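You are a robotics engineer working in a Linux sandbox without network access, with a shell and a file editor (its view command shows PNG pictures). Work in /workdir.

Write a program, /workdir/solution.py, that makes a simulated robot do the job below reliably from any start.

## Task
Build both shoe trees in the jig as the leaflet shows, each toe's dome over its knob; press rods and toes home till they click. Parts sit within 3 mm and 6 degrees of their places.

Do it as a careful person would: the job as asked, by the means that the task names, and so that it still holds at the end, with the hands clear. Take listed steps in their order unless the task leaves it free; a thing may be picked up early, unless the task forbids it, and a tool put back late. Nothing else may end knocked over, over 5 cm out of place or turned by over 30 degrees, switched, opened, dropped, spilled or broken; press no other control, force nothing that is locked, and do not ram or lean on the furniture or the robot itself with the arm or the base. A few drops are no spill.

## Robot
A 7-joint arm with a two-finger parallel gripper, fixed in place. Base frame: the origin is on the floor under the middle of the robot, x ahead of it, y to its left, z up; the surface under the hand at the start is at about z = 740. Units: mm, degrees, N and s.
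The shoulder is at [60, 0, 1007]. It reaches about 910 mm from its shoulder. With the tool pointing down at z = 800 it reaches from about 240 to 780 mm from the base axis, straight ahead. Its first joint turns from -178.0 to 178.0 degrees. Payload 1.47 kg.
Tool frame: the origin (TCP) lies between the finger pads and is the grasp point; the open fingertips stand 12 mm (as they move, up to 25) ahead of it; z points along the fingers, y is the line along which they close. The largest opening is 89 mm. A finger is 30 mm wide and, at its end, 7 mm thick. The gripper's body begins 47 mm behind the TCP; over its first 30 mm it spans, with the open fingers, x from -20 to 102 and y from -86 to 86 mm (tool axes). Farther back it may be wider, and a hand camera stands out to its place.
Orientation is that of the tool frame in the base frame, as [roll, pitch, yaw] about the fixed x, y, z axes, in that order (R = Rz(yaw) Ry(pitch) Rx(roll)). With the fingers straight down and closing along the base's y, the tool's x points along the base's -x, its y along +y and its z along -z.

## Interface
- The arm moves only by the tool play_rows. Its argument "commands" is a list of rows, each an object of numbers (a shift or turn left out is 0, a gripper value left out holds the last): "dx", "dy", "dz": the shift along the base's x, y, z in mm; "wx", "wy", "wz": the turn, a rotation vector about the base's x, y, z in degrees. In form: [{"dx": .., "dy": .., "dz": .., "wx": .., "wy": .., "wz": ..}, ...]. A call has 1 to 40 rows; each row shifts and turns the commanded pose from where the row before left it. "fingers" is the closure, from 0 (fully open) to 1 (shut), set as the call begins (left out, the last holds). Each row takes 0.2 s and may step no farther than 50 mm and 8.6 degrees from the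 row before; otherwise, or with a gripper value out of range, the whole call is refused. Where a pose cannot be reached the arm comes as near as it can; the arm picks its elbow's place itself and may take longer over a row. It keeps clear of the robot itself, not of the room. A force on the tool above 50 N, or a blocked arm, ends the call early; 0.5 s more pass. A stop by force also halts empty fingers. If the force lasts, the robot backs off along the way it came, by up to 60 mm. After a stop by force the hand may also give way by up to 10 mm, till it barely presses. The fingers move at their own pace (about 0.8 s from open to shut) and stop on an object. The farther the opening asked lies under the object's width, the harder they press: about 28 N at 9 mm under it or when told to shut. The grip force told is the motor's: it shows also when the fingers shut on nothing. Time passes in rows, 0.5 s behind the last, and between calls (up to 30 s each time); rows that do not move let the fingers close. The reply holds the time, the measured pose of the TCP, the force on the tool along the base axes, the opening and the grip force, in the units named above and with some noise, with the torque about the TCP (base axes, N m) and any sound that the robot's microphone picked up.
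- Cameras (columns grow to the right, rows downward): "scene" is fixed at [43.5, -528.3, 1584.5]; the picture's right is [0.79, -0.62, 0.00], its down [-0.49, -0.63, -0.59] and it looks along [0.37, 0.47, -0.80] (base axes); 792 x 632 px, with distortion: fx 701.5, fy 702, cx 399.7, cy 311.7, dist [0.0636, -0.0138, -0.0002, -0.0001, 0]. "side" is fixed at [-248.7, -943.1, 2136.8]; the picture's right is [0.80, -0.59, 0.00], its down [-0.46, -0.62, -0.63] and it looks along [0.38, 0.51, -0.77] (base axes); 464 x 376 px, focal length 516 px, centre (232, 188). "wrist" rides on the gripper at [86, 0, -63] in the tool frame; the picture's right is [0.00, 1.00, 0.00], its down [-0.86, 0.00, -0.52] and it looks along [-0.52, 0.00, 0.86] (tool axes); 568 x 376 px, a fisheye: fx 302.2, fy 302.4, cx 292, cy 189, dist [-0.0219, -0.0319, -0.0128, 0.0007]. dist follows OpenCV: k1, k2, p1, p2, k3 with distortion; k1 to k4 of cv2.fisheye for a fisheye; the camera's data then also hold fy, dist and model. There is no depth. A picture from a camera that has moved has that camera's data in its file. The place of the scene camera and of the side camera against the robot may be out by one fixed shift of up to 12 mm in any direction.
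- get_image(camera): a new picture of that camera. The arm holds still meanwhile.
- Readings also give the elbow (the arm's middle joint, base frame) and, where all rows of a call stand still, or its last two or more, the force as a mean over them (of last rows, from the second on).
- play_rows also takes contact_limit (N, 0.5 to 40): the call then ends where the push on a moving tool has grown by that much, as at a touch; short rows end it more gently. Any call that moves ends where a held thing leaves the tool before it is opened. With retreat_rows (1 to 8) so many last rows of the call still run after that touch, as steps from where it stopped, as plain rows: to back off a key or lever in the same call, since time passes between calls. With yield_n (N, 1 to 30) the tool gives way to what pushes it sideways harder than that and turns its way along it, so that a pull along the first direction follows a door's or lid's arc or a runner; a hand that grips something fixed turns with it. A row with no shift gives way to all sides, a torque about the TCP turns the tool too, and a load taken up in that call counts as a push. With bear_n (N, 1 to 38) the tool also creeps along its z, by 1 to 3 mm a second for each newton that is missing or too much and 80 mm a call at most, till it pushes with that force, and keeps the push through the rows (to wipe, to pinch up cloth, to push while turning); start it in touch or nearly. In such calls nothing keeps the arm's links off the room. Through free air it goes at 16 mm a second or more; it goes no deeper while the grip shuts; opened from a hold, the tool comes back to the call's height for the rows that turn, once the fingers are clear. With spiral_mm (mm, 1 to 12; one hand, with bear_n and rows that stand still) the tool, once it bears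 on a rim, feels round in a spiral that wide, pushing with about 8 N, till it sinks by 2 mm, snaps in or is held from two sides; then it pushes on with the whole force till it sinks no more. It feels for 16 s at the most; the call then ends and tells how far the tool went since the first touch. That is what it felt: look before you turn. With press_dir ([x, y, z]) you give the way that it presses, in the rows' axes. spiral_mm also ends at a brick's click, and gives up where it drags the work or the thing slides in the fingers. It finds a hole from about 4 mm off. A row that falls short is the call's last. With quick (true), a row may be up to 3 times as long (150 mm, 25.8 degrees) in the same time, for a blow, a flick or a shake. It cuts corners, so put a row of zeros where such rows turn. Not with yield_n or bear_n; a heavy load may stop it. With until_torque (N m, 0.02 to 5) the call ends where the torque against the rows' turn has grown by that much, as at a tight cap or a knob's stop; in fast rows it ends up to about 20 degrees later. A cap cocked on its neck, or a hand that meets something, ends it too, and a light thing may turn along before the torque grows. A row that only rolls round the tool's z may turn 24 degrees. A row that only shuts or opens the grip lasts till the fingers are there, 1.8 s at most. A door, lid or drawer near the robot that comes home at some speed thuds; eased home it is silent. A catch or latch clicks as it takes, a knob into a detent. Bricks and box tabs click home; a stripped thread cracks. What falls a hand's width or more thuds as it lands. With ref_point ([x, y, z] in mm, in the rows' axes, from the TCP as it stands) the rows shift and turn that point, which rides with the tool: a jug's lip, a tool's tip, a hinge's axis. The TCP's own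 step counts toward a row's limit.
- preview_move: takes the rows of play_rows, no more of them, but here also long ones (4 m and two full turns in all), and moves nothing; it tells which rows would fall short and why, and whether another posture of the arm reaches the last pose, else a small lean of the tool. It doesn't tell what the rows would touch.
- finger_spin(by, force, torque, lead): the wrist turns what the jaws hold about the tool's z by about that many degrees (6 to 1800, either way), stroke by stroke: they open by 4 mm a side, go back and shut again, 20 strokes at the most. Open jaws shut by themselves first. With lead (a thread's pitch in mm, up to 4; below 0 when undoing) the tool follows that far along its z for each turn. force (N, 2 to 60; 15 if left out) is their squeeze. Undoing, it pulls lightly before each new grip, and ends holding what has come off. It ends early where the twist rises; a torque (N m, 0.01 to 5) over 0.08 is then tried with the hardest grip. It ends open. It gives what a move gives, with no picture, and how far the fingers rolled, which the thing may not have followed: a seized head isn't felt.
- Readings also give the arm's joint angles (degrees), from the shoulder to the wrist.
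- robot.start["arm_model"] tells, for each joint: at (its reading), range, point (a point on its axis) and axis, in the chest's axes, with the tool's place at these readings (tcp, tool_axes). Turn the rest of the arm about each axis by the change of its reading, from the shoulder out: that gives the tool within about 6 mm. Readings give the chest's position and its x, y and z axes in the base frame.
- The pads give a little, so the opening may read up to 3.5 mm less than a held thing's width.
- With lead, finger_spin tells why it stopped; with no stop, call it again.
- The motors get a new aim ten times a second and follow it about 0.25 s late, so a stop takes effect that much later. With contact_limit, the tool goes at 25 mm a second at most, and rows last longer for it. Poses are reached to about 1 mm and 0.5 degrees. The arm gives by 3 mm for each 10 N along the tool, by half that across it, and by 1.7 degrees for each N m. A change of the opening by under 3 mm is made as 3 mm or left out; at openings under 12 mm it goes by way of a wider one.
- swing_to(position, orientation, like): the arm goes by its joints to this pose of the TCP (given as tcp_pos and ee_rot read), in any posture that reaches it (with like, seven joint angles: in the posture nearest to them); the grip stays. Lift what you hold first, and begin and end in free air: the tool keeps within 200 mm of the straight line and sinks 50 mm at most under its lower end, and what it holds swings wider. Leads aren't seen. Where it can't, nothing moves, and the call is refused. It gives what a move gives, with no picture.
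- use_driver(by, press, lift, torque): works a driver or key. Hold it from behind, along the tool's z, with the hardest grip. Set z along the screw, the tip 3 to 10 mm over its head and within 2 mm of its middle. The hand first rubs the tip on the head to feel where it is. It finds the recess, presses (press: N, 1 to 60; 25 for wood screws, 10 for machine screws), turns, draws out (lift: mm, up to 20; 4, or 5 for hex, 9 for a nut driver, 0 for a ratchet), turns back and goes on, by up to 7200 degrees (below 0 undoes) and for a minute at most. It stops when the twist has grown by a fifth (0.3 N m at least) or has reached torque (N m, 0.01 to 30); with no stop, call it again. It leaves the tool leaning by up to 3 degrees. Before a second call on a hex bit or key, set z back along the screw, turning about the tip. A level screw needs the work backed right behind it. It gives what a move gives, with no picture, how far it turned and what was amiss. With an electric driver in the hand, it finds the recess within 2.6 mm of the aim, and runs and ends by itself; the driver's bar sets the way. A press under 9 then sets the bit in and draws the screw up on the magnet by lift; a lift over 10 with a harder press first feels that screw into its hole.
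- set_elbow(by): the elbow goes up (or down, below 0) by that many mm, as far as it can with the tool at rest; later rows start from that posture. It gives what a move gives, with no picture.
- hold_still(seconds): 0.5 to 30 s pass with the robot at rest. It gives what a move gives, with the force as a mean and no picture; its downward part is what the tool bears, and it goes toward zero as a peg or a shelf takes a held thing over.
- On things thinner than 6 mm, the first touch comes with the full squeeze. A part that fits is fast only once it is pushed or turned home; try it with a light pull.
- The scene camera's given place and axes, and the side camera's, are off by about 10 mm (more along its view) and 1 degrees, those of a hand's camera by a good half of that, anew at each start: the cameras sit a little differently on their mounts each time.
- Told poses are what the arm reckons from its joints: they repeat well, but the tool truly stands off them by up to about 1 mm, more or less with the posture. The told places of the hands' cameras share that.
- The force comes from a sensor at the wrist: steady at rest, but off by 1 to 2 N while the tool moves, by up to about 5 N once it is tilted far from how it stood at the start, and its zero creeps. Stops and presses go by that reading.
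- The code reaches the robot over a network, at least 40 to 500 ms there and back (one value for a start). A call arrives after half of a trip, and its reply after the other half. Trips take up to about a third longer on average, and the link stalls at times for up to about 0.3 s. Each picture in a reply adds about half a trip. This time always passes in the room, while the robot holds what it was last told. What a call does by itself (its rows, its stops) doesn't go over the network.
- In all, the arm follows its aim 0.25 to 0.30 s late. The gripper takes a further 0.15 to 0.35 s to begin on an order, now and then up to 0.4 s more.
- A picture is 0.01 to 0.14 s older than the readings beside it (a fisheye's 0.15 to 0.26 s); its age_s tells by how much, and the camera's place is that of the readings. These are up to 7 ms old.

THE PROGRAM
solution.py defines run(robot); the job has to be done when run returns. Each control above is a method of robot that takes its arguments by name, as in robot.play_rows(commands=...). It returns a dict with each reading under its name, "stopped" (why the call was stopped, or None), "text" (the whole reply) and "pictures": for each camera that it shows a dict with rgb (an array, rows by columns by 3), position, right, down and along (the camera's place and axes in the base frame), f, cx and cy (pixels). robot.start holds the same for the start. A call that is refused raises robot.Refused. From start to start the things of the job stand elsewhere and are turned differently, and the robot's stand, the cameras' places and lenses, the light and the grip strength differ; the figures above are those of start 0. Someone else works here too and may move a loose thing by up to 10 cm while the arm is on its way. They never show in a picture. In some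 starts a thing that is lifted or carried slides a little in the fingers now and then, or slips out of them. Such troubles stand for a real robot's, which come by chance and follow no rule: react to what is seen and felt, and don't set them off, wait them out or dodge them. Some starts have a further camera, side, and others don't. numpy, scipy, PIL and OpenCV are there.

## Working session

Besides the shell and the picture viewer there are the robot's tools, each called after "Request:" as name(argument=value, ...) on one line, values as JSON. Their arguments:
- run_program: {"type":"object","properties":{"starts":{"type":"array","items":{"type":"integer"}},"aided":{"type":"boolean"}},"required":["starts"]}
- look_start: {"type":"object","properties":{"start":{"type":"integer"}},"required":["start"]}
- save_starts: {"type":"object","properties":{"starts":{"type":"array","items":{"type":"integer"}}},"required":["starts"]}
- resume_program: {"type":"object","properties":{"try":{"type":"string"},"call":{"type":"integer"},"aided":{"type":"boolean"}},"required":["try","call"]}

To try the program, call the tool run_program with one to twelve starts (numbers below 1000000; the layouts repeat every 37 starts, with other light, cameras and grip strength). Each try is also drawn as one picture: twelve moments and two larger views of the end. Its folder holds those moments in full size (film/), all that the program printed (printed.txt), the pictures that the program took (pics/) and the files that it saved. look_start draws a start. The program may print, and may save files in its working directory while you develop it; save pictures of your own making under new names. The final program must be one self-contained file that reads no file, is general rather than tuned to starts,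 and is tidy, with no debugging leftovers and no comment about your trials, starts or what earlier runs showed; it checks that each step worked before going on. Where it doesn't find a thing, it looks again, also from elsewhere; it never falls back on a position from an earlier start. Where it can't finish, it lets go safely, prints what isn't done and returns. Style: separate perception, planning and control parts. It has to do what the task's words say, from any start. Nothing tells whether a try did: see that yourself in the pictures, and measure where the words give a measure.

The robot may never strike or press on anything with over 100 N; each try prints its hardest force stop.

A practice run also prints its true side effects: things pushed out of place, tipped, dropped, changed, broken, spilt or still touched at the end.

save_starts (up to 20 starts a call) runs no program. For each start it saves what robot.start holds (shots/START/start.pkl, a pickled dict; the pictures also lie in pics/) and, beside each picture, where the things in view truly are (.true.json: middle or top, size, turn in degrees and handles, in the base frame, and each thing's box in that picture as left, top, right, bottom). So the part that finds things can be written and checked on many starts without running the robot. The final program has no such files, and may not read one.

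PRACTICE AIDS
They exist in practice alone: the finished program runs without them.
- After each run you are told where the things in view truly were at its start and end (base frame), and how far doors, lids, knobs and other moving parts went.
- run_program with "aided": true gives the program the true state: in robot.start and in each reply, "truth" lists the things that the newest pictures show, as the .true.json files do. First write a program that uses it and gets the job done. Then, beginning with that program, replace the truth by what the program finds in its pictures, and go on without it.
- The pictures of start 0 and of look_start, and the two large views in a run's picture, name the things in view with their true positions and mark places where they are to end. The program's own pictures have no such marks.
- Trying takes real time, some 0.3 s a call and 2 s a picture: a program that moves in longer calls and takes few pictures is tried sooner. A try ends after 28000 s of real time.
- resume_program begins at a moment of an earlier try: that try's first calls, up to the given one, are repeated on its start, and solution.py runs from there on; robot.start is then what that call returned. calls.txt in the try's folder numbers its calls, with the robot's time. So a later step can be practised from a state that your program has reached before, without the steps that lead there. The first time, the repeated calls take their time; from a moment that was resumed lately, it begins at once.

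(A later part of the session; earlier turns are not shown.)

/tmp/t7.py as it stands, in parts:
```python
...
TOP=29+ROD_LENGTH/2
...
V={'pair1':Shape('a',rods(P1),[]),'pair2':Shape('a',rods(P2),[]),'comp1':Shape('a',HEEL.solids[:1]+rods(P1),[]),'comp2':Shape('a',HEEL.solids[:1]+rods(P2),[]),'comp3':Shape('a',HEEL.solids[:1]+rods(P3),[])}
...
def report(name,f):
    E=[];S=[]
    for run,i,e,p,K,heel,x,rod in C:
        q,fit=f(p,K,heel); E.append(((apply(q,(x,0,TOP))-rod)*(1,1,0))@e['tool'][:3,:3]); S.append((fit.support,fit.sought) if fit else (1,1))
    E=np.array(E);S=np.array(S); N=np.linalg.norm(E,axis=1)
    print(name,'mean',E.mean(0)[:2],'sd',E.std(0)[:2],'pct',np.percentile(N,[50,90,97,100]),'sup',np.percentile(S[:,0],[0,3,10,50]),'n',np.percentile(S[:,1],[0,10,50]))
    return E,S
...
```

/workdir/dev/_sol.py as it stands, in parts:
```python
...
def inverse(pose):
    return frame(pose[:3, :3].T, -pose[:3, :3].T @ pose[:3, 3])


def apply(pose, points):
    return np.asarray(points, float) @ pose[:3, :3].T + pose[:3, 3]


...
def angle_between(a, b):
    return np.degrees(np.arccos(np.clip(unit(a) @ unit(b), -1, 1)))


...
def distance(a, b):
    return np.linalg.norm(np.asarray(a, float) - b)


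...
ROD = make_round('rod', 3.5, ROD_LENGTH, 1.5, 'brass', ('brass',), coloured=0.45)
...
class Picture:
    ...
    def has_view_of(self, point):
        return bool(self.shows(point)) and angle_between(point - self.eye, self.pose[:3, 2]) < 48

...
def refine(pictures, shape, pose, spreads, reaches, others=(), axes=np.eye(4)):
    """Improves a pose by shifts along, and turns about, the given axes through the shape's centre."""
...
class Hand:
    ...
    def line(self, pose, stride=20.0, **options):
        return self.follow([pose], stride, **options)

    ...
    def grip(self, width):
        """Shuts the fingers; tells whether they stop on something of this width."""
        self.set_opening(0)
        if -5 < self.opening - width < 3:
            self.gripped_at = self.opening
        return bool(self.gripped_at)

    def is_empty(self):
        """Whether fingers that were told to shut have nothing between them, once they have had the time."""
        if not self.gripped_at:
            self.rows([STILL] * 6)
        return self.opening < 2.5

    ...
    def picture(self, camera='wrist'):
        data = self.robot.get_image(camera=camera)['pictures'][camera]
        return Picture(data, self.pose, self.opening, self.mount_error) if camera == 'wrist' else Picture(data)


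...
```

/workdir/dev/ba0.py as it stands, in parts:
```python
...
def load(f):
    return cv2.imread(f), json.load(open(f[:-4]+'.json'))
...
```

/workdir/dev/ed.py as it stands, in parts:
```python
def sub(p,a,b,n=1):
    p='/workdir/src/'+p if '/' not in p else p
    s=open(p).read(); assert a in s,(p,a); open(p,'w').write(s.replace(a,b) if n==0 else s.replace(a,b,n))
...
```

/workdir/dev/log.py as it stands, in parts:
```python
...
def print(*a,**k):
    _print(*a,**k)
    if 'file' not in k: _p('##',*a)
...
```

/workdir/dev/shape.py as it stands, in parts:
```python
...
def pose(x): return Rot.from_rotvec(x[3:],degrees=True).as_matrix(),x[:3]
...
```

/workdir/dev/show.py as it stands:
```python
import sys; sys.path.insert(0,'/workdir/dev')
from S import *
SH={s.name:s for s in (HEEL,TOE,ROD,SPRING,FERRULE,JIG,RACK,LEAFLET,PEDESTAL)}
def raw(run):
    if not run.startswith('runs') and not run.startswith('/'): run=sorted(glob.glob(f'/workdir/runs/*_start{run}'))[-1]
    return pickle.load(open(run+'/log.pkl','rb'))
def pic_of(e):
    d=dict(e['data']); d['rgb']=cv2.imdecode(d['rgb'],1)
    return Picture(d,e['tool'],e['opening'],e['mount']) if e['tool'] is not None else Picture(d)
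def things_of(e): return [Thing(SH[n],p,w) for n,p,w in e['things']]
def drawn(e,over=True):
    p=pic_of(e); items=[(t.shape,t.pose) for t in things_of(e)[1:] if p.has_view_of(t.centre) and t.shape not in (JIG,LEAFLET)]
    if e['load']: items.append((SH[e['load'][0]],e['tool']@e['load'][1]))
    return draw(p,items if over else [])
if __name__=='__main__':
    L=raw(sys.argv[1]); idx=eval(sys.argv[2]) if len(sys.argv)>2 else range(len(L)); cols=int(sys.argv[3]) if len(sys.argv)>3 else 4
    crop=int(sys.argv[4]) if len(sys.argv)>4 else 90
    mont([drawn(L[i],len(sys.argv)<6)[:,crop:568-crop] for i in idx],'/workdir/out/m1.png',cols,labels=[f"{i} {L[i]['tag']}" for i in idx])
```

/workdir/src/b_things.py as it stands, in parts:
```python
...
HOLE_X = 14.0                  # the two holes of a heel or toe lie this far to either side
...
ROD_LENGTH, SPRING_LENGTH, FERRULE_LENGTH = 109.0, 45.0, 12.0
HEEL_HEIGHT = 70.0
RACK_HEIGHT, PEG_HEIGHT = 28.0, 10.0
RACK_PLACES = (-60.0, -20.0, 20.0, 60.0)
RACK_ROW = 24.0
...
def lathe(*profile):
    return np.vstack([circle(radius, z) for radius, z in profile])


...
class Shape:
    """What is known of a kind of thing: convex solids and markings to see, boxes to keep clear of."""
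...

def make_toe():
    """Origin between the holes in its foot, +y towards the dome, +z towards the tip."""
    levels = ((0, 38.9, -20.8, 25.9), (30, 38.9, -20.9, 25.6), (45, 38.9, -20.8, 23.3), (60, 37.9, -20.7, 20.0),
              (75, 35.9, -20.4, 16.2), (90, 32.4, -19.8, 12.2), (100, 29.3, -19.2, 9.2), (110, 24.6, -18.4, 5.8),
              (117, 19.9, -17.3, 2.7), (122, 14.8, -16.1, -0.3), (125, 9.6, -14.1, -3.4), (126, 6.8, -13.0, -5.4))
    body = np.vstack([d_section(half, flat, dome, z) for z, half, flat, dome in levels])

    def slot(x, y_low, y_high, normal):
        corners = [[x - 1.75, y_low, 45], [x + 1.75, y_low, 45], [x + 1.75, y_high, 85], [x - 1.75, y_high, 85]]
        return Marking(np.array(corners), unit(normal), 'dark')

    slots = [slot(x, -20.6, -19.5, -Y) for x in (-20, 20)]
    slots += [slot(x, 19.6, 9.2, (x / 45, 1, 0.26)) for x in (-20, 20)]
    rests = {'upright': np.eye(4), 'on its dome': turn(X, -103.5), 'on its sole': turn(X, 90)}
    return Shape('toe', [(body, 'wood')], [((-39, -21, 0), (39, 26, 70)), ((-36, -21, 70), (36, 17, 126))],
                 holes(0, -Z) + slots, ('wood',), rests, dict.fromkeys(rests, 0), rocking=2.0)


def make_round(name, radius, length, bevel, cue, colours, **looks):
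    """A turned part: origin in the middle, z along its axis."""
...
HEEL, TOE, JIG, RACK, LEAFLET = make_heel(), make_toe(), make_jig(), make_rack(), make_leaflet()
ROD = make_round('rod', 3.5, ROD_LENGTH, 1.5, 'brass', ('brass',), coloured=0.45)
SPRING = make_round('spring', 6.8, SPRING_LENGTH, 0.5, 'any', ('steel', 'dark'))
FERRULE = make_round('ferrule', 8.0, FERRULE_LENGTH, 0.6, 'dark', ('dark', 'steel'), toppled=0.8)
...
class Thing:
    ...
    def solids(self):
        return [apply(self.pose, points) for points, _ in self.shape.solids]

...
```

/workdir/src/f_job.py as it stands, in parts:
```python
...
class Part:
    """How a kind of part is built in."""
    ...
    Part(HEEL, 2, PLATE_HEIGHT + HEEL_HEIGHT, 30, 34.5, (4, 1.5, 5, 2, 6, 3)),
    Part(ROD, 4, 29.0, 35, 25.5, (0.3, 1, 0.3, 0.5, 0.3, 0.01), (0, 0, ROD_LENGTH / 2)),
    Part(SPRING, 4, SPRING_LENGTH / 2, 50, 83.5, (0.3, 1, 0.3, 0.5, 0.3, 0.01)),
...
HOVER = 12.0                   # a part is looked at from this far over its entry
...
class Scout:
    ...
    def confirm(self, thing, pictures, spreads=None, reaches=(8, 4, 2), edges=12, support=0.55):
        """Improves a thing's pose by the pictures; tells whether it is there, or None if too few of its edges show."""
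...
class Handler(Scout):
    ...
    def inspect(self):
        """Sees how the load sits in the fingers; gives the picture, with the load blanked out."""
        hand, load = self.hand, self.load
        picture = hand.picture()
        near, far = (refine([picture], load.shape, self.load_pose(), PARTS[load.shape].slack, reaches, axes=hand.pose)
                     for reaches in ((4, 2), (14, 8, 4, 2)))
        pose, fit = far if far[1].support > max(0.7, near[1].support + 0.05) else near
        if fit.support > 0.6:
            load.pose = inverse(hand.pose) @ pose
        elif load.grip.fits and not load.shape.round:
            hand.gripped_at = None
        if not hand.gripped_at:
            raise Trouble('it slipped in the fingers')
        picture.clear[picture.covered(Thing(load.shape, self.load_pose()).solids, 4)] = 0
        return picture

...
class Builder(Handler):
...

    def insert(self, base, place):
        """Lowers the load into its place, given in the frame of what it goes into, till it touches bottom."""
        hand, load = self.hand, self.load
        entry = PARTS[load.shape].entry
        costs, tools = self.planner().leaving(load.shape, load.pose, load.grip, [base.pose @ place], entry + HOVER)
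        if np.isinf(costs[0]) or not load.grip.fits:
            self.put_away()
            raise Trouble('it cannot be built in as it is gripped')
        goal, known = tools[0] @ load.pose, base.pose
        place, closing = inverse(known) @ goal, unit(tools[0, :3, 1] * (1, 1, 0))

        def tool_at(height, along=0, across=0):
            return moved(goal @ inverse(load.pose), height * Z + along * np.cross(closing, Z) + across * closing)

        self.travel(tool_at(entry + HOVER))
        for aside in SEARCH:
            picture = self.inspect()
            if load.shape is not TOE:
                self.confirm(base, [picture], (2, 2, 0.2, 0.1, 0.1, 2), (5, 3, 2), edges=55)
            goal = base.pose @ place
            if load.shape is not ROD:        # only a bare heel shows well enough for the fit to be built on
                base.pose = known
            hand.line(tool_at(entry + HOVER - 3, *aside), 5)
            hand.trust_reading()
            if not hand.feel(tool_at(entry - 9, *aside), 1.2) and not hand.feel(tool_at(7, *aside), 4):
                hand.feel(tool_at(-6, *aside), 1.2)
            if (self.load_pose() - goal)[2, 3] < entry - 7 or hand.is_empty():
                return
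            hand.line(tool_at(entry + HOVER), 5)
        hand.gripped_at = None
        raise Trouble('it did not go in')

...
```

```bash
cd /workdir; cat /tmp/t7.py; sed -n 1,330p src/c_see.py
```

```text
import sys; sys.path.insert(0,'/workdir/dev')
from show import *
np.set_printoptions(suppress=True,precision=2,linewidth=200)
D=pickle.load(open('/tmp/ins.pkl','rb'))
TOP=29+ROD_LENGTH/2
def rods(profile): return [(lathe((3.5,0),*[(r,TOP-d) for r,d in profile])+x*X,'brass') for x in (-HOLE_X,HOLE_X)]
P1=((3.5,1.5),(2,0)); P2=((3.5,3.5),(3,1.7),(1.8,0.5),(0.5,0)); P3=((3.5,2.5),(2,1))
V={'pair1':Shape('a',rods(P1),[]),'pair2':Shape('a',rods(P2),[]),'comp1':Shape('a',HEEL.solids[:1]+rods(P1),[]),'comp2':Shape('a',HEEL.solids[:1]+rods(P2),[]),'comp3':Shape('a',HEEL.solids[:1]+rods(P3),[])}
C=[]
for run,i,e in D:
    if e['load'][0] not in('spring','ferrule'): continue
    tr=e['truth']; T=tr['things'] if isinstance(tr,dict) else tr
    K=things_of(e); sh=SH[e['load'][0]]; lp=e['tool']@e['load'][1]
    heel=min([k for k in K if k.shape is HEEL],key=lambda k:distance(k.centre[:2],lp[:2,3]))
    x=min((-HOLE_X,HOLE_X),key=lambda x:distance(apply(heel.pose,(x,0,0))[:2],lp[:2,3]))
    rr=[np.array(t['centre']) for t in T if t['name']=='brass rod' and distance(t['centre'][:2],apply(heel.pose,(x,0,0))[:2])<9]
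    if not rr or ('047_start262' in run and i>110): continue
    p=pic_of(e); p.clear[p.covered(Thing(sh,lp).solids,4)]=0
    C.append((run,i,e,p,K,heel,x,rr[0]))
def report(name,f):
    E=[];S=[]
    for run,i,e,p,K,heel,x,rod in C:
        q,fit=f(p,K,heel); E.append(((apply(q,(x,0,TOP))-rod)*(1,1,0))@e['tool'][:3,:3]); S.append((fit.support,fit.sought) if fit else (1,1))
    E=np.array(E);S=np.array(S); N=np.linalg.norm(E,axis=1)
    print(name,'mean',E.mean(0)[:2],'sd',E.std(0)[:2],'pct',np.percentile(N,[50,90,97,100]),'sup',np.percentile(S[:,0],[0,3,10,50]),'n',np.percentile(S[:,1],[0,10,50]))
    return E,S
if __name__=='__main__':
    report('stored',lambda p,K,h:(h.pose,None))
    def old(p,K,h):
        q,f=refine([p],HEEL,h.pose,(2,2,0.2,0.1,0.1,2),(5,3,2),[k for k in K if k is not h]); return (q if f.sought>=55 and f.support>=.55 else h.pose),f
    report('old',old)
    for n,s in V.items():
        report(n,lambda p,K,h:refine([p],s,h.pose,(2,2,0.2,0.1,0.1,2),(10,6,3,2),[k for k in K if k is not h and k.shape is not ROD]))


# ======================================================================================
# Perception
# ======================================================================================

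MOUNT = frame(np.array([[0, -0.85604, -0.51691], [1, 0, 0], [0, -0.51691, 0.85604]]), (86.2, 0, -63.7))
WIDE_OPEN = 88.8


def fingertip(opening):
    """How far the fingertips stand ahead of the TCP; they swing forward as they shut."""
    return float(np.interp(opening, (0, 10, 22, 45, 67, 89), (23.5, 24.0, 24.2, 22.7, 18.3, 11.5)))


class Lens:
    """Maps points in a camera's frame to pixels, and pixels to rays."""

    def __init__(self, data):
        self.focal = np.array([data['f'], data.get('fy', data['f'])])
        self.middle = np.array([data['cx'], data['cy']])
        self.fisheye = data.get('model') == 'fisheye'
        dist = np.asarray(data.get('dist', np.zeros(5)), float)
        self.terms = np.r_[dist[3::-1], 1] if self.fisheye else np.r_[dist[4], dist[1], dist[0], 1]

    def project(self, points):
        off_axis = np.hypot(points[..., 0], points[..., 1]) + 1e-9
        r = np.minimum(np.arctan2(off_axis, points[..., 2]), 1.25)
        r = r if self.fisheye else np.tan(r)
        return points[..., :2] * (r * np.polyval(self.terms, r * r) / off_axis)[..., None] * self.focal + self.middle

    def rays(self, pixels):
        xy = (np.asarray(pixels, float) - self.middle) / self.focal
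        seen = np.linalg.norm(xy, axis=-1, keepdims=True) + 1e-9
        r = seen
        for _ in range(8):
            r = np.minimum(seen / np.polyval(self.terms, r * r), 1.25)
        angle = r if self.fisheye else np.arctan(r)
        return np.concatenate([xy / seen * np.sin(angle), np.cos(angle)], -1)


class Picture:
    """One picture with its camera's pose, and which of its pixels show the room and not the hand."""

    def __init__(self, data, tool=None, opening=None, mount_error=np.eye(4)):
        self.rgb = np.asarray(data['rgb'], np.float32)
        self.lens = Lens(data)
        axes = Rotation.from_matrix(np.array([data['right'], data['down'], data['along']]).T).as_matrix()
        self.told = frame(axes, data['position'])
        self.tool = None
        if tool is not None:
            self.tool = frame(axes @ MOUNT[:3, :3].T, tool[:3, 3])
            self.told = self.tool @ MOUNT
        self.opening = opening
        self._masks = None
        self.correct(mount_error)

    def correct(self, mount_error):
        self.pose = self.told @ mount_error
        self.eye = self.pose[:3, 3]
        self.clear = np.ones(self.rgb.shape[:2], np.uint8)
        if self.lens.fisheye:
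            rows, columns = np.indices(self.clear.shape)
            self.clear[np.hypot(columns - self.lens.middle[0], rows - self.lens.middle[1]) > 283] = 0
        if self.tool is not None:
            self._hide_fingers()

    def _hide_fingers(self):
        tip, inner = fingertip(self.opening), self.opening / 2
        parts = (((inner, inner + 7), (tip - 45, tip)), ((inner, inner + 13), (tip - 45, tip - 15)),
                 ((inner, inner + 24), (tip - 60, tip - 36)))
        for side, (ys, zs) in itertools.product((-1, 1), parts):
            corners = list(itertools.product((-16, 16), side * np.array(ys), zs))
            self.clear[self.covered([apply(self.tool, corners)], 2)] = 0

    def covered(self, solids, margin=0):
        """The pixels that convex solids cover."""
        mask = np.zeros(self.rgb.shape[:2], np.uint8)
        for points in solids:
            outline = self.project(along_loop(rim_of(points, self.eye), count=60)[0]).round().astype(np.int32)
            cv2.fillPoly(mask, [outline], 1)
            cv2.polylines(mask, [outline], True, 1, 2 * margin + 1)
        return mask > 0

    def project(self, points):
        return self.lens.project(apply(inverse(self.pose), points))

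    def on_level(self, pixels, z):
        """Where the rays through these pixels meet the level plane at height z."""
        rays = self.lens.rays(pixels) @ self.pose[:3, :3].T
        return self.eye + rays * ((z - self.eye[2]) / np.minimum(rays[..., 2:], -1e-3))

    def sample(self, image, pixels, outside=0):
        columns, rows = np.moveaxis(np.rint(pixels).astype(int), -1, 0)
        inside = (columns >= 0) & (columns < image.shape[1]) & (rows >= 0) & (rows < image.shape[0])
        return np.where(inside, image[rows * inside, columns * inside], outside)

    def shows(self, points):
        return self.sample(self.clear, self.project(points)) > 0

    def has_view_of(self, point):
        return bool(self.shows(point)) and angle_between(point - self.eye, self.pose[:3, 2]) < 48

    def mask(self, *colours):
        if self._masks is None:
            self._masks = colour_masks(self.rgb)
        return np.any([self._masks[colour] for colour in colours], axis=0)


def relief(image):
    """How far each pixel stands out from the median around it; warm light on the table, which looks grey, does not."""
    levels = np.clip(128 + 128 * (image - np.median(image)), 0, 255).astype(np.uint8)
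    return (levels.astype(np.float32) - cv2.medianBlur(levels, 61)) / 128


def colour_masks(rgb):
    """Sorts pixels by their colour against the table top, the bluest large surface; that takes out the light's tint."""
    logs = np.log(cv2.GaussianBlur(rgb, (0, 0), 0.9) + 4)
    red, blue, light = logs[..., 0] - logs[..., 1], logs[..., 2] - logs[..., 1], logs.mean(2)
    lit = light >= min(3.8, np.median(light))
    bluest = lit & (np.abs(blue - red - np.percentile((blue - red)[lit], 93)) < 0.08)
    red, blue, level = red - np.median(red[bluest]), blue - np.median(blue[bluest]), np.median(light[bluest])
    table = (np.hypot(red, blue) < 0.09) & (light > level - 0.6)
    weight = cv2.blur(table.astype(np.float32), (61, 61))
    around = (cv2.blur(light * table, (61, 61)) + 0.02 * level) / (weight + 0.02)
    ruddy = red > 0.19 - 0.55 * blue
    dark = (light < around - 0.42) & (np.hypot(red - 0.08, blue + 0.08) < 0.2)
    warm = (red > 0.2) & (blue < -0.3)
    streaks = warm & (cv2.morphologyEx(warm.astype(np.uint8), cv2.MORPH_OPEN, np.ones((7, 7), np.uint8)) == 0)
    grey = ~table & ~dark & (np.hypot(red - 0.15, blue + 0.15) < 0.14)
    return dict(table=table & ~dark, dark=dark, grey=grey,
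                green=(red < -0.08) & (blue < -0.09) & (red + blue < -0.27),
                wood=ruddy & (red > 0.33) & (red < 0.4 - 1.1 * blue),
                beige=~ruddy & warm & (blue > -0.68),
                brass=~ruddy & (red > 0.1) & ((blue <= -0.68) | streaks),        # blur pales a thin rod
                steel=grey & (np.sqrt(relief(red) ** 2 + relief(blue) ** 2 + relief(light / 3) ** 2) > 0.07))


# ---- Fitting a shape to the edges in pictures ----------------------------------------

# For each cue, the weights of log red, green and blue in a measure that falls across its outline.
CUES = dict(wood=(1, -1, 0), green=(-1, 1, 0), beige=(0.6, 0.2, -0.8), brass=(0, 0.6, -0.6),
            paper=(0.8, 0, -0.5), dark=(-0.15, -0.15, -0.15), any=(0, 0, 0))


def rim_of(points, eye):
    """The corners of a convex solid that make its outline as seen from the eye, in order."""
    ahead = unit(points.mean(0) - eye)
    right = unit(np.cross(ahead, X if abs(ahead[0]) < 0.7 else Y))
    rays = points - eye
    flat = np.c_[rays @ right, rays @ np.cross(ahead, right)] / np.maximum(rays @ ahead, 1.0)[:, None]
    return points[cv2.convexHull(np.float32(flat * 1000), returnPoints=False).ravel()]


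def along_loop(corners, step=None, count=None):
    """Evenly spaced points on a closed outline, with its direction at each."""
    sides = np.roll(corners, -1, 0) - corners
    ends = np.cumsum(np.linalg.norm(sides, axis=1) + 1e-9)
    count = count or max(8, int(ends[-1] / step))
    at = (np.arange(count) + 0.5) * ends[-1] / count
    side = np.searchsorted(ends, at)
    direction = unit(sides[side])
    return corners[side] + sides[side] - direction * (ends[side] - at)[:, None], direction


def behind(points, rim, eye):
    """Which of the points lie, as seen from the eye, inside the outline given by a rim."""
    planes = unit(np.cross(rim - eye, np.roll(rim, -1, 0) - eye))
    planes *= np.sign(planes @ (rim.mean(0) - eye))[:, None]
    return (unit(points - eye) @ planes.T).min(1) > -0.006


def model_edges(shape, eye):
    """Points on the edges that show from the eye, each edge's direction, a point inside it, and its cue."""
    step = max(0.012 * distance(eye, shape.centre), 1.0)
    rims = [rim_of(points, eye) for points, _ in shape.solids]
    found = []
    for k, (solid, cue) in enumerate(shape.solids):
        points, directions = along_loop(rims[k], step)
        keep = np.ones(len(points), bool)
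        for other in set(range(len(rims))) - {k}:
            if other > 0 or shape is HEEL:
                keep &= ~behind(points, rims[other], eye)
        found.append((points[keep], directions[keep], solid.mean(0), cue))
    for marking in shape.markings:
        middle = marking.corners.mean(0)
        if unit(eye - middle) @ marking.normal > 0.3:
            found.append((*along_loop(marking.corners, step * 0.7), middle, marking.cue))
    return [np.vstack([np.broadcast_to(CUES[part[3]] if k == 3 else part[k], part[0].shape) for part in found])
            for k in range(4)]


def find_edges(picture, pixels, normals, cues, reach):
    """Looks along each normal for the edge that suits the cue: its offset in pixels, and whether there is one."""
    steps = np.arange(-reach - 3, reach + 3.01, 0.5)
    grid = (pixels[:, None] + normals[:, None] * steps[None, :, None]).astype(np.float32)
    across = (normals[:, None, ::-1] * (1, -1)).astype(np.float32)
    colours = sum(cv2.remap(picture.rgb, grid + k * across, None, cv2.INTER_LINEAR, borderMode=cv2.BORDER_REPLICATE)
                  for k in (-1, 0, 1)) / 3
    slope = np.linalg.norm(gaussian_filter1d(colours, 1.5, axis=1, order=1), axis=2)
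    logs = np.log(gaussian_filter1d(colours, 1.0, axis=1) + 6)
    change = logs[:, 2:-10] - logs[:, 10:-2]
    fall = np.where(cues.any(1)[:, None], np.einsum('nsc,nc->ns', change, cues), np.abs(change).mean(2) / 2)
    inner = slope[:, 6:-6]
    peaks = (inner >= slope[:, 5:-7]) & (inner >= slope[:, 7:-5]) & (fall > 0.05)
    merit = peaks * np.sqrt(inner) * np.minimum(fall, 0.25) * (1 - 0.5 * (steps[6:-6] / reach) ** 2)
    best, rows = merit.argmax(1) + 6, np.arange(len(pixels))
    left, top, right = slope[rows, best - 1], slope[rows, best], slope[rows, best + 1]
    offsets = steps[best] + 0.5 * np.clip(0.5 * (left - right) / (left - 2 * top + right - 1e-9), -1, 1)
    return offsets, (merit.max(1) > 0) & (picture.sample(picture.clear, pixels + normals * offsets[:, None]) > 0)


@dataclass
class Match:
    """The edges of one shape found in one picture."""
    points: np.ndarray
    pixels: np.ndarray
    normals: np.ndarray
    sought: int


def blocked(eye, points, things):
    """Which points are hidden from the eye by the boxes of things."""
    hidden = np.zeros(len(points), bool)
    for pose, half in (box for thing in things for box in thing.boxes):
        start, ends = apply(inverse(pose), eye), apply(inverse(pose), points)
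        crossings = (np.array([-half, half])[:, None] - start) / (ends - start + 1e-9)
        enter, leave = crossings.min(0).max(1), crossings.max(0).min(1)
        hidden |= (enter < leave) & (enter < 1) & (leave > 0)
    return hidden


def match_edges(picture, shape, in_camera, reach, others=()):
    points, directions, insides, cues = model_edges(shape, inverse(in_camera)[:3, 3])
    pixels, ahead, inside = (picture.lens.project(apply(in_camera, p))
                             for p in (points, points + 0.2 * directions, insides))
    normals = unit((ahead - pixels)[:, ::-1] * (1, -1))
    normals *= np.where(np.sum(normals * (pixels - inside), 1) < 0, -1, 1)[:, None]
    seen = np.all([picture.sample(picture.clear, pixels + k * normals) > 0 for k in (-2, 0, 2)], axis=0)
    seen &= ~blocked(picture.eye, apply(picture.pose @ in_camera, points), others)
    points, pixels, normals, cues = points[seen], pixels[seen], normals[seen], cues[seen]
    if not seen.any():
        return Match(points, pixels, normals, 0)
    offsets, found = find_edges(picture, pixels, normals, cues, reach)
    return Match(points[found], (pixels + normals * offsets[:, None])[found], normals[found], len(points))


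@dataclass
class Fit:
    values: np.ndarray
    support: float             # the share of the edges in view that were found where they should be
    edges: int                 # how many edge points those are
    sought: int                # and how many were in view


def fit_edges(pictures, shape, in_cameras, spreads, reaches, start=None, others=()):
    """Finds the parameters that lay a shape on its edges in each picture.

    in_cameras(values) gives the shape's pose in each camera; spreads tells how far each value may be from 0.
    One more value is fitted along with them: by how many pixels blur makes outlines look wider.
    """
    spreads = np.r_[spreads, 0.4]
    values = np.zeros(len(spreads)) if start is None else np.r_[start, 0]

    def misses(at):
        offsets = [np.sum((picture.lens.project(apply(pose, match.points)) - match.pixels) * match.normals, 1)
                   for picture, pose, match in zip(pictures, in_cameras(at), matches)]
        return at[-1] + np.concatenate(offsets)

    for reach in reaches:
        matches = [match_edges(picture, shape, pose, reach, others)
                   for picture, pose in zip(pictures, in_cameras(values))]
        miss = misses(values)
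        slopes = np.array([(misses(values + 0.01 * step) - miss) / 0.01 for step in np.eye(len(values))]).T
        step = np.zeros(len(values))
        for scale in np.geomspace(reach / 2, max(0.5, reach / 6), 5):
            weights = 1 / (1 + ((miss + slopes @ step) / scale) ** 2) / max(1.0, reach / 4) ** 2
            firmness = slopes.T @ (slopes * weights[:, None]) + np.diag(spreads ** -2.0)
            step = -np.linalg.solve(firmness, slopes.T @ (weights * miss) + values / spreads ** 2)
        values = np.r_[(values + step)[:-1], np.clip(values[-1] + step[-1], -1, 1)]
    good, sought = float(np.sum(1 / (1 + (misses(values) / 1.5) ** 4))), sum(match.sought for match in matches)
    return Fit(values, good / max(1, sought), int(good), sought)


def coiling(picture, pose, others=()):
    """How clearly, from 0 to 1, a picture shows the stripes of a spring's coils at a pose."""
    centre, axis = pose[:3, 3], pose[:3, 2]
    across = unit(np.cross(axis, centre - picture.eye))
    points = centre + np.arange(-18, 18, 0.4)[:, None] * axis + np.linspace(-4.5, 4.5, 5)[:, None, None] * across
    light = np.log(cv2.remap(picture.rgb, np.float32(picture.project(points)), None, cv2.INTER_LINEAR).mean(2) + 20)
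    stripes = np.abs(gaussian_filter1d(light, 1) - gaussian_filter1d(light, 5))
    hidden = blocked(picture.eye, points.reshape(-1, 3), others).reshape(stripes.shape)
    stripes = stripes[picture.shows(points) & ~hidden]
    return np.interp(np.percentile(stripes, 60), (0.015, 0.06), (0, 1)) if len(stripes) > 100 else 0.0


def refine(pictures, shape, pose, spreads, reaches, others=(), axes=np.eye(4)):
    """Improves a pose by shifts along, and turns about, the given axes through the shape's centre."""
    pivot = frame(axes[:3, :3], apply(pose, shape.centre))
    rest = inverse(pivot) @ pose
    to_cameras = [inverse(picture.pose) @ pivot for picture in pictures]
    fit = fit_edges(pictures, shape, lambda values: [to_camera @ nudge(values) @ rest for to_camera in to_cameras],
                    spreads, reaches, others=others)
    pose = pivot @ nudge(fit.values) @ rest
    if shape.round and np.abs(apply(pose, shape.points) - apply(shape.settled(pose), shape.points)).max() < 2.5:
        pose = shape.settled(pose)
    if shape is SPRING:        # its outline is ragged, so its coils count too
        beside = [other for other in others if distance(other.centre[:2], pose[:2, 3]) > 5]
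        fit.support += 0.5 * (1 - fit.support) * np.mean([coiling(picture, pose, beside) for picture in pictures])
    return pose, fit


def calibrate(pictures, jig_pose, mount_error):
    """Finds how the hand's camera sits on its mount, and the jig's pose, from several pictures of the jig."""
    known = np.r_[mount_error[:3, 3], rotation_between(np.eye(4), mount_error)]
    views = [inverse(picture.told) @ jig_pose for picture in pictures]

    def in_cameras(values):
        return [inverse(nudge(values[:6] + values[12 + 6 * k:18 + 6 * k])) @ view @ nudge(values[6:12])
                for k, view in enumerate(views)]

    of_mount, of_jig = [10, 10, 10, 1, 1, 1], [30, 30, 1.0, 0.05, 0.05, 10]
    of_each_view = [0.3, 0.3, 0.3, 0.04, 0.04, 0.04]
    spreads = np.r_[of_mount, of_jig, of_each_view * len(views)]
    fit = fit_edges(pictures, JIG, in_cameras, spreads, (30, 20, 10, 5, 3, 2, 2),
                    np.r_[known, np.zeros(len(spreads) - 6)])
    return nudge(fit.values[:6]), jig_pose @ nudge(fit.values[6:12]), fit


# ---- Finding things without knowing where they are -----------------------------------
```

```bash
cd /workdir; cat src/e_control.py; cat src/a_base.py; cat dev/log.py dev/ed.py dev/build.py
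```

```text
# ======================================================================================
# Control
# ======================================================================================

class Trouble(Exception):
    """A step did not go as planned, and may be tried again."""


class Stuck(Exception):
    """The job cannot go on."""


STILL = np.zeros(6)


def step_between(start, end):
    return np.r_[(end - start)[:3, 3], rotation_between(start, end)]


def stepped(pose, step):
    return moved(turned_about(pose, pose[:3, 3], step[3:]), step[:3])


class Hand:
    """Moves the robot, and keeps its latest readings and the pose that it was last sent to."""

    def __init__(self, robot):
        self.robot = robot
        self.mount_error = np.eye(4)
        self.clicks = 0
        self.gripped_at = None     # the opening at which a thing was gripped, for as long as it stays put
        self._read(robot.start)

    def _read(self, reply, aim=None):
        """Takes in a reply. The aim is what the rows add up to, where that is known."""
        self.reply, self.time = reply, reply['t']
        self.pose = frame(Rotation.from_euler('xyz', reply['ee_rot'], degrees=True).as_matrix(), reply['tcp_pos'])
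        self.joints = np.array(reply['joint angles'])
        self.opening = reply['gripper_width']
        self.force = np.array(reply['ft_force'])
        self.clicks += 'snap' in str(reply.get('heard'))
        lost = 'left the tool' in str(reply.get('stopped'))
        if self.gripped_at and (lost or abs(self.opening - self.gripped_at) > 2.5):
            self.gripped_at = None
        if aim is None or distance(aim[:3, 3], self.pose[:3, 3]) > 15:
            self.aim, self._readings = self.pose, 1
        else:
            self.aim = aim
        return reply

    def rows(self, steps, **options):
        """Plays steps (shift and rotation vector each), in as many calls as it takes; tells why it stopped."""
        for first in range(0, len(steps), 40):
            batch = steps[first:first + 40]
            rows = [dict(zip(('dx', 'dy', 'dz', 'wx', 'wy', 'wz'), map(float, step))) for step in batch]
            reply = self.robot.play_rows(commands=rows, **options)
            as_told = not reply['stopped'] and not {'bear_n', 'yield_n'} & set(options)
            self._read(reply, functools.reduce(stepped, batch, self.aim) if as_told else None)
            if reply['stopped']:
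                break
        return self.reply['stopped']

    def follow(self, poses, stride=40.0, swing=7.5, **options):
        """Goes along closely spaced poses, easing in and out; the stride and the swing are a row's most."""
        poses = [self.aim, *poses]
        steps = [step_between(a, b) for a, b in zip(poses, poses[1:])]
        effort = np.cumsum([0] + [max(np.linalg.norm(s[:3]) / stride, np.linalg.norm(s[3:]) / swing) + 1e-6
                                  for s in steps])
        pace = np.ones(int(np.ceil(effort[-1])) + 1)
        pace[[0, -1]] = 0.5
        stations = [self.aim]
        for at in np.cumsum(pace) / pace.sum() * effort[-1]:
            k = min(np.searchsorted(effort, at), len(steps)) - 1
            stations.append(stepped(poses[k], steps[k] * (at - effort[k]) / (effort[k + 1] - effort[k])))
        return self.rows([step_between(a, b) for a, b in zip(stations, stations[1:])] + [STILL], **options)

    def line(self, pose, stride=20.0, **options):
        return self.follow([pose], stride, **options)

    def trust_reading(self):
        """After a move through free air, the measured pose tells of the aim, give or take the joints' play."""
        self._readings = min(self._readings + 1, 5) if distance(self.aim[:3, 3], self.pose[:3, 3]) < 1.8 else 1
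        self.aim = stepped(self.aim, step_between(self.aim, self.pose) / self._readings)

    def feel(self, pose, stride, limit=4.0):
        """Goes straight to a pose, or as far as a touch; tells whether it was stopped."""
        return bool(self.line(pose, stride, contact_limit=limit))

    def press(self, force, depth):
        """Pushes straight down, till a click, the force or the depth, and eases off.

        The arm bends aside under load, so each step also takes the tool back to the line that it began on.
        """
        start, aim, clicks = self.pose, self.aim, self.clicks
        for _ in range(40):
            if self.clicks > clicks or self.force[2] > force or start[2, 3] - self.pose[2, 3] > depth:
                break
            step = 0.8 * step_between(self.pose, start)
            step[2] = -np.clip((force + 1 - self.force[2]) / 3, 0.5, 1.8)
            if self.rows([step]):
                break
        self.line(moved(aim, (self.pose[2, 3] - start[2, 3]) * Z), 3)

    def set_opening(self, opening):
        self.gripped_at = None
        self.rows([STILL] * 3, fingers=float(np.clip(1 - opening / WIDE_OPEN, 0, 1)))

    def grip(self, width):
        """Shuts the fingers; tells whether they stop on something of this width."""
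        self.set_opening(0)
        if -5 < self.opening - width < 3:
            self.gripped_at = self.opening
        return bool(self.gripped_at)

    def is_empty(self):
        """Whether fingers that were told to shut have nothing between them, once they have had the time."""
        if not self.gripped_at:
            self.rows([STILL] * 6)
        return self.opening < 2.5

    def swing(self, pose, joints):
        """Goes by the joints into a posture; tells whether the robot found a way there."""
        try:
            self._read(self.robot.swing_to(position=pose[:3, 3].tolist(), orientation=roll_pitch_yaw(pose),
                                           like=joints.tolist()))
        except self.robot.Refused:
            return False
        return not self.reply['stopped']

    def picture(self, camera='wrist'):
        data = self.robot.get_image(camera=camera)['pictures'][camera]
        return Picture(data, self.pose, self.opening, self.mount_error) if camera == 'wrist' else Picture(data)
"""Builds a pair of shoe trees in their jig: heels, rods, springs, ferrules, toes.

Lengths are in mm, angles in degrees, forces in N. A pose is a 4 x 4 matrix in the base frame.
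The parts of this file: geometry, the things' shapes, perception, planning, control, and last the job.
"""
import contextlib
import functools
import itertools
from dataclasses import dataclass, field

import cv2
import numpy as np
from scipy.ndimage import gaussian_filter1d
from scipy.spatial import ConvexHull
from scipy.spatial.transform import Rotation

# ======================================================================================
# Geometry
# ======================================================================================

X, Y, Z = np.eye(3)


def unit(v):
    v = np.asarray(v, float)
    return v / (np.linalg.norm(v, axis=-1, keepdims=True) + 1e-12)


def wrap(angle):
    return (angle + 180.0) % 360.0 - 180.0


def frame(rotation=None, position=(0, 0, 0)):
    pose = np.eye(4)
    if rotation is not None:
        pose[:3, :3] = rotation
    pose[:3, 3] = position
    return pose


def shift(x=0.0, y=0.0, z=0.0):
    return frame(position=(x, y, z))


def turn(axis, angle=1.0):
    """The turn about an axis by its length times the angle."""
    return frame(cv2.Rodrigues(np.radians(np.asarray(axis, float) * angle))[0])


def nudge(step):
    """The pose made of a shift (first three numbers) and a rotation vector (last three)."""
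    return shift(*step[:3]) @ turn(step[3:6])


def inverse(pose):
    return frame(pose[:3, :3].T, -pose[:3, :3].T @ pose[:3, 3])


def apply(pose, points):
    return np.asarray(points, float) @ pose[:3, :3].T + pose[:3, 3]


def moved(pose, by):
    return shift(*by) @ pose


def turned_about(pose, point, rotation_vector):
    return shift(*point) @ turn(rotation_vector) @ shift(*-np.asarray(point)) @ pose


def rotation_between(start, end):
    """The rotation vector, in base axes, that turns one pose's axes into the other's."""
    return Rotation.from_matrix(end[:3, :3] @ start[:3, :3].T).as_rotvec(degrees=True)


def roll_pitch_yaw(pose):
    yaw = heading(pose[:, 0])
    rest = turn(Z, -yaw) @ pose
    return [float(heading(rest[1, 1:3] * (1, -1))), float(heading(rest[[0, 2], 0] * (1, -1))), float(yaw)]


def angle_between(a, b):
    return np.degrees(np.arccos(np.clip(unit(a) @ unit(b), -1, 1)))


def heading(vector):
    return np.degrees(np.arctan2(vector[1], vector[0]))


def distance(a, b):
    return np.linalg.norm(np.asarray(a, float) - b)
import pickle as _pk, sys as _sys, time as _tm
np.set_printoptions(suppress=True,precision=1,linewidth=220)
_LOG=[]; _W={}; _OUT=open('trace.txt','w',buffering=1)
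def _p(*a): print(f"{_W['w'].hand.reply['t']:.0f}" if 'w' in _W and hasattr(_W['w'],'hand') else '',*a,file=_OUT)
_print=print
def print(*a,**k):
    _print(*a,**k)
    if 'file' not in k: _p('##',*a)
def _stack():
    f=_sys._getframe(2); n=[]
    while f:
        if f.f_code.co_name[0] not in '_<' and f.f_code.co_name!='run': n.append(f.f_code.co_name)
        if f.f_code.co_name=='run': break
        f=f.f_back
    return n
def _wrap(c,n,after=None,before=None):
    o=getattr(c,n) if c else globals()[n]
    def _f(*a,**k):
        if before: before(*a,**k)
        try: r=o(*a,**k)
        except Trouble as e:
            if n in('travel',): _p('  !travel',e,a[1][:3,3],a[1][:3,2].round(2))
            raise
        if after: after(r,*a,**k)
        return r
    setattr(c,n,_f) if c else globals().__setitem__(n,_f)
_wrap(Scout,'__init__',before=lambda s,r:_W.update(w=s))
_gi=None
def _pic(r,h,camera='wrist'):
    w=_W['w']; d=_W['last']; tr=d.get('truth'); d=dict(d['pictures'][camera]); d['rgb']=cv2.imencode('.png',np.asarray(d['rgb']))[1]
    _LOG.append(dict(tag='<'.join(_stack()[:3]),t=h.reply['t'],data=d,tool=h.pose if camera=='wrist' else None,opening=h.opening,mount=h.mount_error,truth=tr,table=w.table,
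        things=[(t.shape.name,t.pose,t.where) for t in w.things],load=w.load and (w.load.shape.name,w.load.pose)))
    if tr and w.load:
        c=apply(h.pose@w.load.pose,w.load.shape.centre); T=tr['things'] if isinstance(tr,dict) else tr
        T=[t for t in T if w.load.shape.name in t['name'].replace('spring ferrule','ferrule')]
        if T:
            t=min(T,key=lambda t:distance(t['centre'],c)); _p('   truth-est(tool)',(np.array(t['centre'])-c)@h.pose[:3,:3],'tilt',t.get('tilt'),round(angle_between((h.pose@w.load.pose)[:3,2],Z),1))
def _picb(h,camera='wrist'):
    if not hasattr(h.robot,'_patched'):
        class R:
            _patched=1
            def __init__(s,r): s.r=r
            def __getattr__(s,n): return getattr(s.r,n)
            def get_image(s,**k): _W['last']=s.r.get_image(**k); return _W['last']
        h.robot=R(h.robot)
_wrap(Hand,'picture',_pic,_picb)
def _rows(r,h,steps,**k):
    st=_stack(); rp=h.reply
    if r or rp.get('heard') or 'press' in st[:1] or 'set_opening' in st[:1] and k.get('fingers')==1:
        _p('  ','<'.join([s for s in st if s not in('line','follow')][:2]),h.pose[:3,3],'F',h.force,'w',h.opening,(r or '').replace("the force on the tool changed by as much as was asked; the commanded pose now lies on the row's line, as far along as the tool got",'TOUCH')[:150],rp.get('heard',''),h.joints.round() if r and 'blocked' in r else '')
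_wrap(Hand,'rows',_rows)
_wrap(Hand,'swing',lambda r,h,*a:_p('   swing',r,h.joints.round()) if not r else None)
def _ref(r,pictures,shape,*a,**k):
    st=_stack()
    if st[0] in('confirm','inspect','measure_load'): _p(f'  #{len(_LOG)-1}','<'.join(st[:2]),shape.name,r[1].values,round(r[1].support,2),r[1].sought)
_wrap(None,'refine',_ref)
_wrap(None,'explain',lambda r,*a:_p('   explain',r[0].shape.name,r[0].centre,r[0].pose[2,:3].round(1),round(r[1],2)) if r[1]>0.3 else None)
_wrap(None,'calibrate',lambda r,*a:_p('cal',r[2].values[:6],round(r[2].support,2)))
_wrap(Scout,'travel')
_wrap(Handler,'approach',before=lambda w,th,tr:_p('approach',th.shape.name,th.centre,'cost',round(tr.cost,1),'final',tr.final,'w',tr.grip.width,'z',tr.tool[:3,2].round(1)))
_wrap(Handler,'put_down',before=lambda w,tool:_p('put_down',(tool@w.load.pose)[:3,3],(tool@w.load.pose)[2,:3].round(1),'z',tool[:3,2].round(1)))
def _ins(r,w,base,place): _p(' inserted',(inverse(base.pose@place)@w.load_pose())[:3,3],'w',w.hand.opening,'tilt',round(angle_between(w.load_pose()[:3,2],Z),1))
_wrap(Builder,'insert',_ins)
_run=run
def run(robot):
    t0=_tm.process_time()
    try: _run(robot)
    finally:
        _p('END cpu',round(_tm.process_time()-t0)); _pk.dump(_LOG,open('log.pkl','wb'))
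_wrap(Handler,'drag',before=lambda w,th:_p('drag',th.shape.name,th.centre))
def _trav(r,w,pose):
    j=w.hand.joints; room=Obstacles(w.things).gaps(w.arm.forearm(j),48.0)[0]
    if abs(j[2])>22 or room<15: _p('   elbow aside',round(j[2]),'j2',round(j[1]),'room',round(room),'load',bool(w.load))
_wrap(Scout,'travel',_trav)
def _sw(h,pose,joints): _W['sw']=(h.joints[2],h.pose)
_wrap(Hand,'swing',lambda r,h,*a:_W['w'].load and _p('   loaded swing from',round(_W['sw'][0]),r,step_between(_W['sw'][1],h.pose)[:3],h.reply['stopped'] or ''),_sw)
def sub(p,a,b,n=1):
    p='/workdir/src/'+p if '/' not in p else p
    s=open(p).read(); assert a in s,(p,a); open(p,'w').write(s.replace(a,b) if n==0 else s.replace(a,b,n))
def between(p,a,b,new):
    p='/workdir/src/'+p if '/' not in p else p
    s=open(p).read(); i=s.index(a); j=s.index(b,i) if b else len(s); open(p,'w').write(s[:i]+new+s[j:])
import glob,sys
def source(extra=None,parts=None):
    s=''.join(open(f).read() for f in sorted(glob.glob('/workdir/src/?_*.py')) if parts is None or f.split('/')[-1][0] in parts)
    return s+('\n\n'+open(extra).read() if extra else '')
if __name__=='__main__':
    open('/workdir/solution.py','w').write(source(sys.argv[1] if len(sys.argv)>1 else None))
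```

```bash
cd /workdir; cat > /tmp/t9.py <<'E'
exec(open('/tmp/t7.py').read().split("if __name__")[0])
report('stored',lambda p,K,h:(h.pose,None))
# chained: keep the fit after each insertion
kept={}
def chain(p,K,h):
    key=(cur[0],tuple((h.pose[:2,3]/40).round()))
    q,f=refine([p],V['comp2'],kept.get(key,h.pose),(1,1,.2,.1,.1,2),(10,6,3,2),[k for k in K if k is not h and k.shape is not ROD])
    kept[key]=q; return q,f
E=[];E0=[];Y=[]
for run,i,e,p,K,heel,x,rod in C:
    cur=[run]; q,f=chain(p,K,heel)
    E.append(np.linalg.norm((apply(q,(x,0,TOP))-rod)[:2]))
    tr=e['truth']; T=tr['things'] if isinstance(tr,dict) else tr
    rr=[np.array(t['centre']) for t in T if t['name']=='brass rod' and distance(t['centre'][:2],apply(heel.pose,(-x,0,0))[:2])<9]
    if rr: E0.append((np.linalg.norm((apply(q,(-x,0,TOP))-rr[0])[:2]),np.linalg.norm((apply(heel.pose,(-x,0,TOP))-rr[0])[:2]),q[2,3]-heel.pose[2,3],angle_between(q[:3,2],Z)))
print('chained',np.percentile(E,[50,90,97,100])); print('other rod chained/stored, dz, tilt',np.percentile(E0,[0,50,90,97,100],axis=0).T)
E
python3 /tmp/t9.py
```

```text
stored mean [0.03 0.18] sd [0.69 0.71] pct [0.7  1.52 2.39 3.15] sup [1. 1. 1. 1.] n [1. 1. 1.]
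chained [0.54 1.12 1.44 2.11]
other rod chained/stored, dz, tilt [[ 0.04  0.59  1.16  1.59  2.08]
 [ 0.01  0.67  1.4   1.82  3.09]
 [-0.07  0.01  0.04  0.05  0.07]
 [ 0.01  0.14  0.22  0.27  0.34]]
```

```bash
cd /workdir; cp -r src /tmp/src_bak7; cat > /tmp/e1.py <<'E'
import sys; sys.path.insert(0,'/workdir/dev')
from ed import *
sub('b_things.py','''def make_toe():''','''def make_heel_with_rods():
    """A heel's body with both rods home in it."""
    top = ROD_HEIGHT + ROD_LENGTH / 2
    rod = lathe((3.5, 0), (3.5, top - 3.5), (3.0, top - 1.7), (1.8, top - 0.5), (0.5, top))
    return Shape('heel with rods', HEEL.solids[:1] + [(rod + x * X, 'brass') for x in (-HOLE_X, HOLE_X)], [])


def make_toe():''')
sub('b_things.py','''HEEL_HEIGHT = 70.0
''','''HEEL_HEIGHT = 70.0
ROD_HEIGHT = 29.0              # the middle of a rod that is home lies this far over its heel's top
''')
sub('b_things.py','''ROD = make_round(''','''HEEL_WITH_RODS = make_heel_with_rods()
ROD = make_round(''')
sub('f_job.py','Part(ROD, 4, 29.0, 35,','Part(ROD, 4, ROD_HEIGHT, 35,')
sub('f_job.py','''        elif load.grip.fits and not load.shape.round:
            hand.gripped_at = None
''','''        elif load.grip.fits and not load.shape.round:
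            hand.gripped_at = None
        elif load.shape is ROD and fit.support < 0.45 and fit.sought > 50:        # it has swivelled between the pads
            hand.gripped_at = None
''')
sub('f_job.py','''    def insert(self, base, place):''','''    def sight(self, base, picture):
        """The pose of what the load goes into, as far as a picture from over it tells; a toe hides its heel."""
        shape, others = self.load.shape, self.others(base)
        if shape in (SPRING, FERRULE):
            others = [thing for thing in others if thing.shape is not ROD]
            pose, fit = refine([picture], HEEL_WITH_RODS, base.pose, (1, 1, 0.2, 0.1, 0.1, 2), (10, 6, 3, 2), others)
            in_view = fit.sought >= 30
        else:
            pose, fit = refine([picture], base.shape, base.pose, (2, 2, 0.2, 0.1, 0.1, 2), (5, 3, 2), others)
            in_view = shape is not TOE and fit.sought >= 55 and picture.has_view_of(base.centre)
        return pose if in_view and fit.support > 0.55 else base.pose

    def insert(self, base, place):''')
sub('f_job.py','''        goal, known = tools[0] @ load.pose, base.pose
        place, closing = inverse(known) @ goal, unit''','''        goal = tools[0] @ load.pose
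        place, closing = inverse(base.pose) @ goal, unit''')
sub('f_job.py','''            picture = self.inspect()
            if load.shape is not TOE:
                self.confirm(base, [picture], (2, 2, 0.2, 0.1, 0.1, 2), (5, 3, 2), edges=55)
            goal = base.pose @ place
            if load.shape is not ROD:        # only a bare heel shows well enough for the fit to be built on
                base.pose = known
''','''            seen = self.sight(base, self.inspect())
            goal = seen @ place
''')
sub('f_job.py','''or hand.is_empty():
                return
            hand.line(tool_at(entry + HOVER), 5)''','''or hand.is_empty():
                if base is not self.jig:        # a heel has play in its socket
                    base.pose = seen
                return
            hand.line(tool_at(entry + HOVER), 5)''')
sub('/workdir/dev/log.py',"in('confirm','inspect','measure_load')","in('confirm','inspect','sight')")
E
python3 /tmp/e1.py; awk 'length>120' src/*.py; python3 dev/build.py dev/log.py; python3 -c "import solution"; diff -r /tmp/src_bak7 src
```

```text
diff -r /tmp/src_bak7/b_things.py src/b_things.py
11a12
> ROD_HEIGHT = 29.0              # the middle of a rod that is home lies this far over its heel's top
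115a117,123
> def make_heel_with_rods():
>     """A heel's body with both rods home in it."""
>     top = ROD_HEIGHT + ROD_LENGTH / 2
>     rod = lathe((3.5, 0), (3.5, top - 3.5), (3.0, top - 1.7), (1.8, top - 0.5), (0.5, top))
>     return Shape('heel with rods', HEEL.solids[:1] + [(rod + x * X, 'brass') for x in (-HOLE_X, HOLE_X)], [])
> 
> 
167a176
> HEEL_WITH_RODS = make_heel_with_rods()
diff -r /tmp/src_bak7/f_job.py src/f_job.py
21c21
<     Part(ROD, 4, 29.0, 35, 25.5, (0.3, 1, 0.3, 0.5, 0.3, 0.01), (0, 0, ROD_LENGTH / 2)),
---
>     Part(ROD, 4, ROD_HEIGHT, 35, 25.5, (0.3, 1, 0.3, 0.5, 0.3, 0.01), (0, 0, ROD_LENGTH / 2)),
303a304,305
>         elif load.shape is ROD and fit.support < 0.45 and fit.sought > 50:        # it has swivelled between the pads
>             hand.gripped_at = None
458a461,472
>     def sight(self, base, picture):
>         """The pose of what the load goes into, as far as a picture from over it tells; a toe hides its heel."""
>         shape, others = self.load.shape, self.others(base)
>         if shape in (SPRING, FERRULE):
>             others = [thing for thing in others if thing.shape is not ROD]
>             pose, fit = refine([picture], HEEL_WITH_RODS, base.pose, (1, 1, 0.2, 0.1, 0.1, 2), (10, 6, 3, 2), others)
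>             in_view = fit.sought >= 30
>         else:
>             pose, fit = refine([picture], base.shape, base.pose, (2, 2, 0.2, 0.1, 0.1, 2), (5, 3, 2), others)
>             in_view = shape is not TOE and fit.sought >= 55 and picture.has_view_of(base.centre)
>         return pose if in_view and fit.support > 0.55 else base.pose
> 
467,468c481,482
<         goal, known = tools[0] @ load.pose, base.pose
<         place, closing = inverse(known) @ goal, unit(tools[0, :3, 1] * (1, 1, 0))
---
>         goal = tools[0] @ load.pose
>         place, closing = inverse(base.pose) @ goal, unit(tools[0, :3, 1] * (1, 1, 0))
475,480c489,490
<             picture = self.inspect()
<             if load.shape is not TOE:
<                 self.confirm(base, [picture], (2, 2, 0.2, 0.1, 0.1, 2), (5, 3, 2), edges=55)
<             goal = base.pose @ place
<             if load.shape is not ROD:        # only a bare heel shows well enough for the fit to be built on
<                 base.pose = known
---
>             seen = self.sight(base, self.inspect())
>             goal = seen @ place
485a496,497
>                 if base is not self.jig:        # a heel has play in its socket
>                     base.pose = seen
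```

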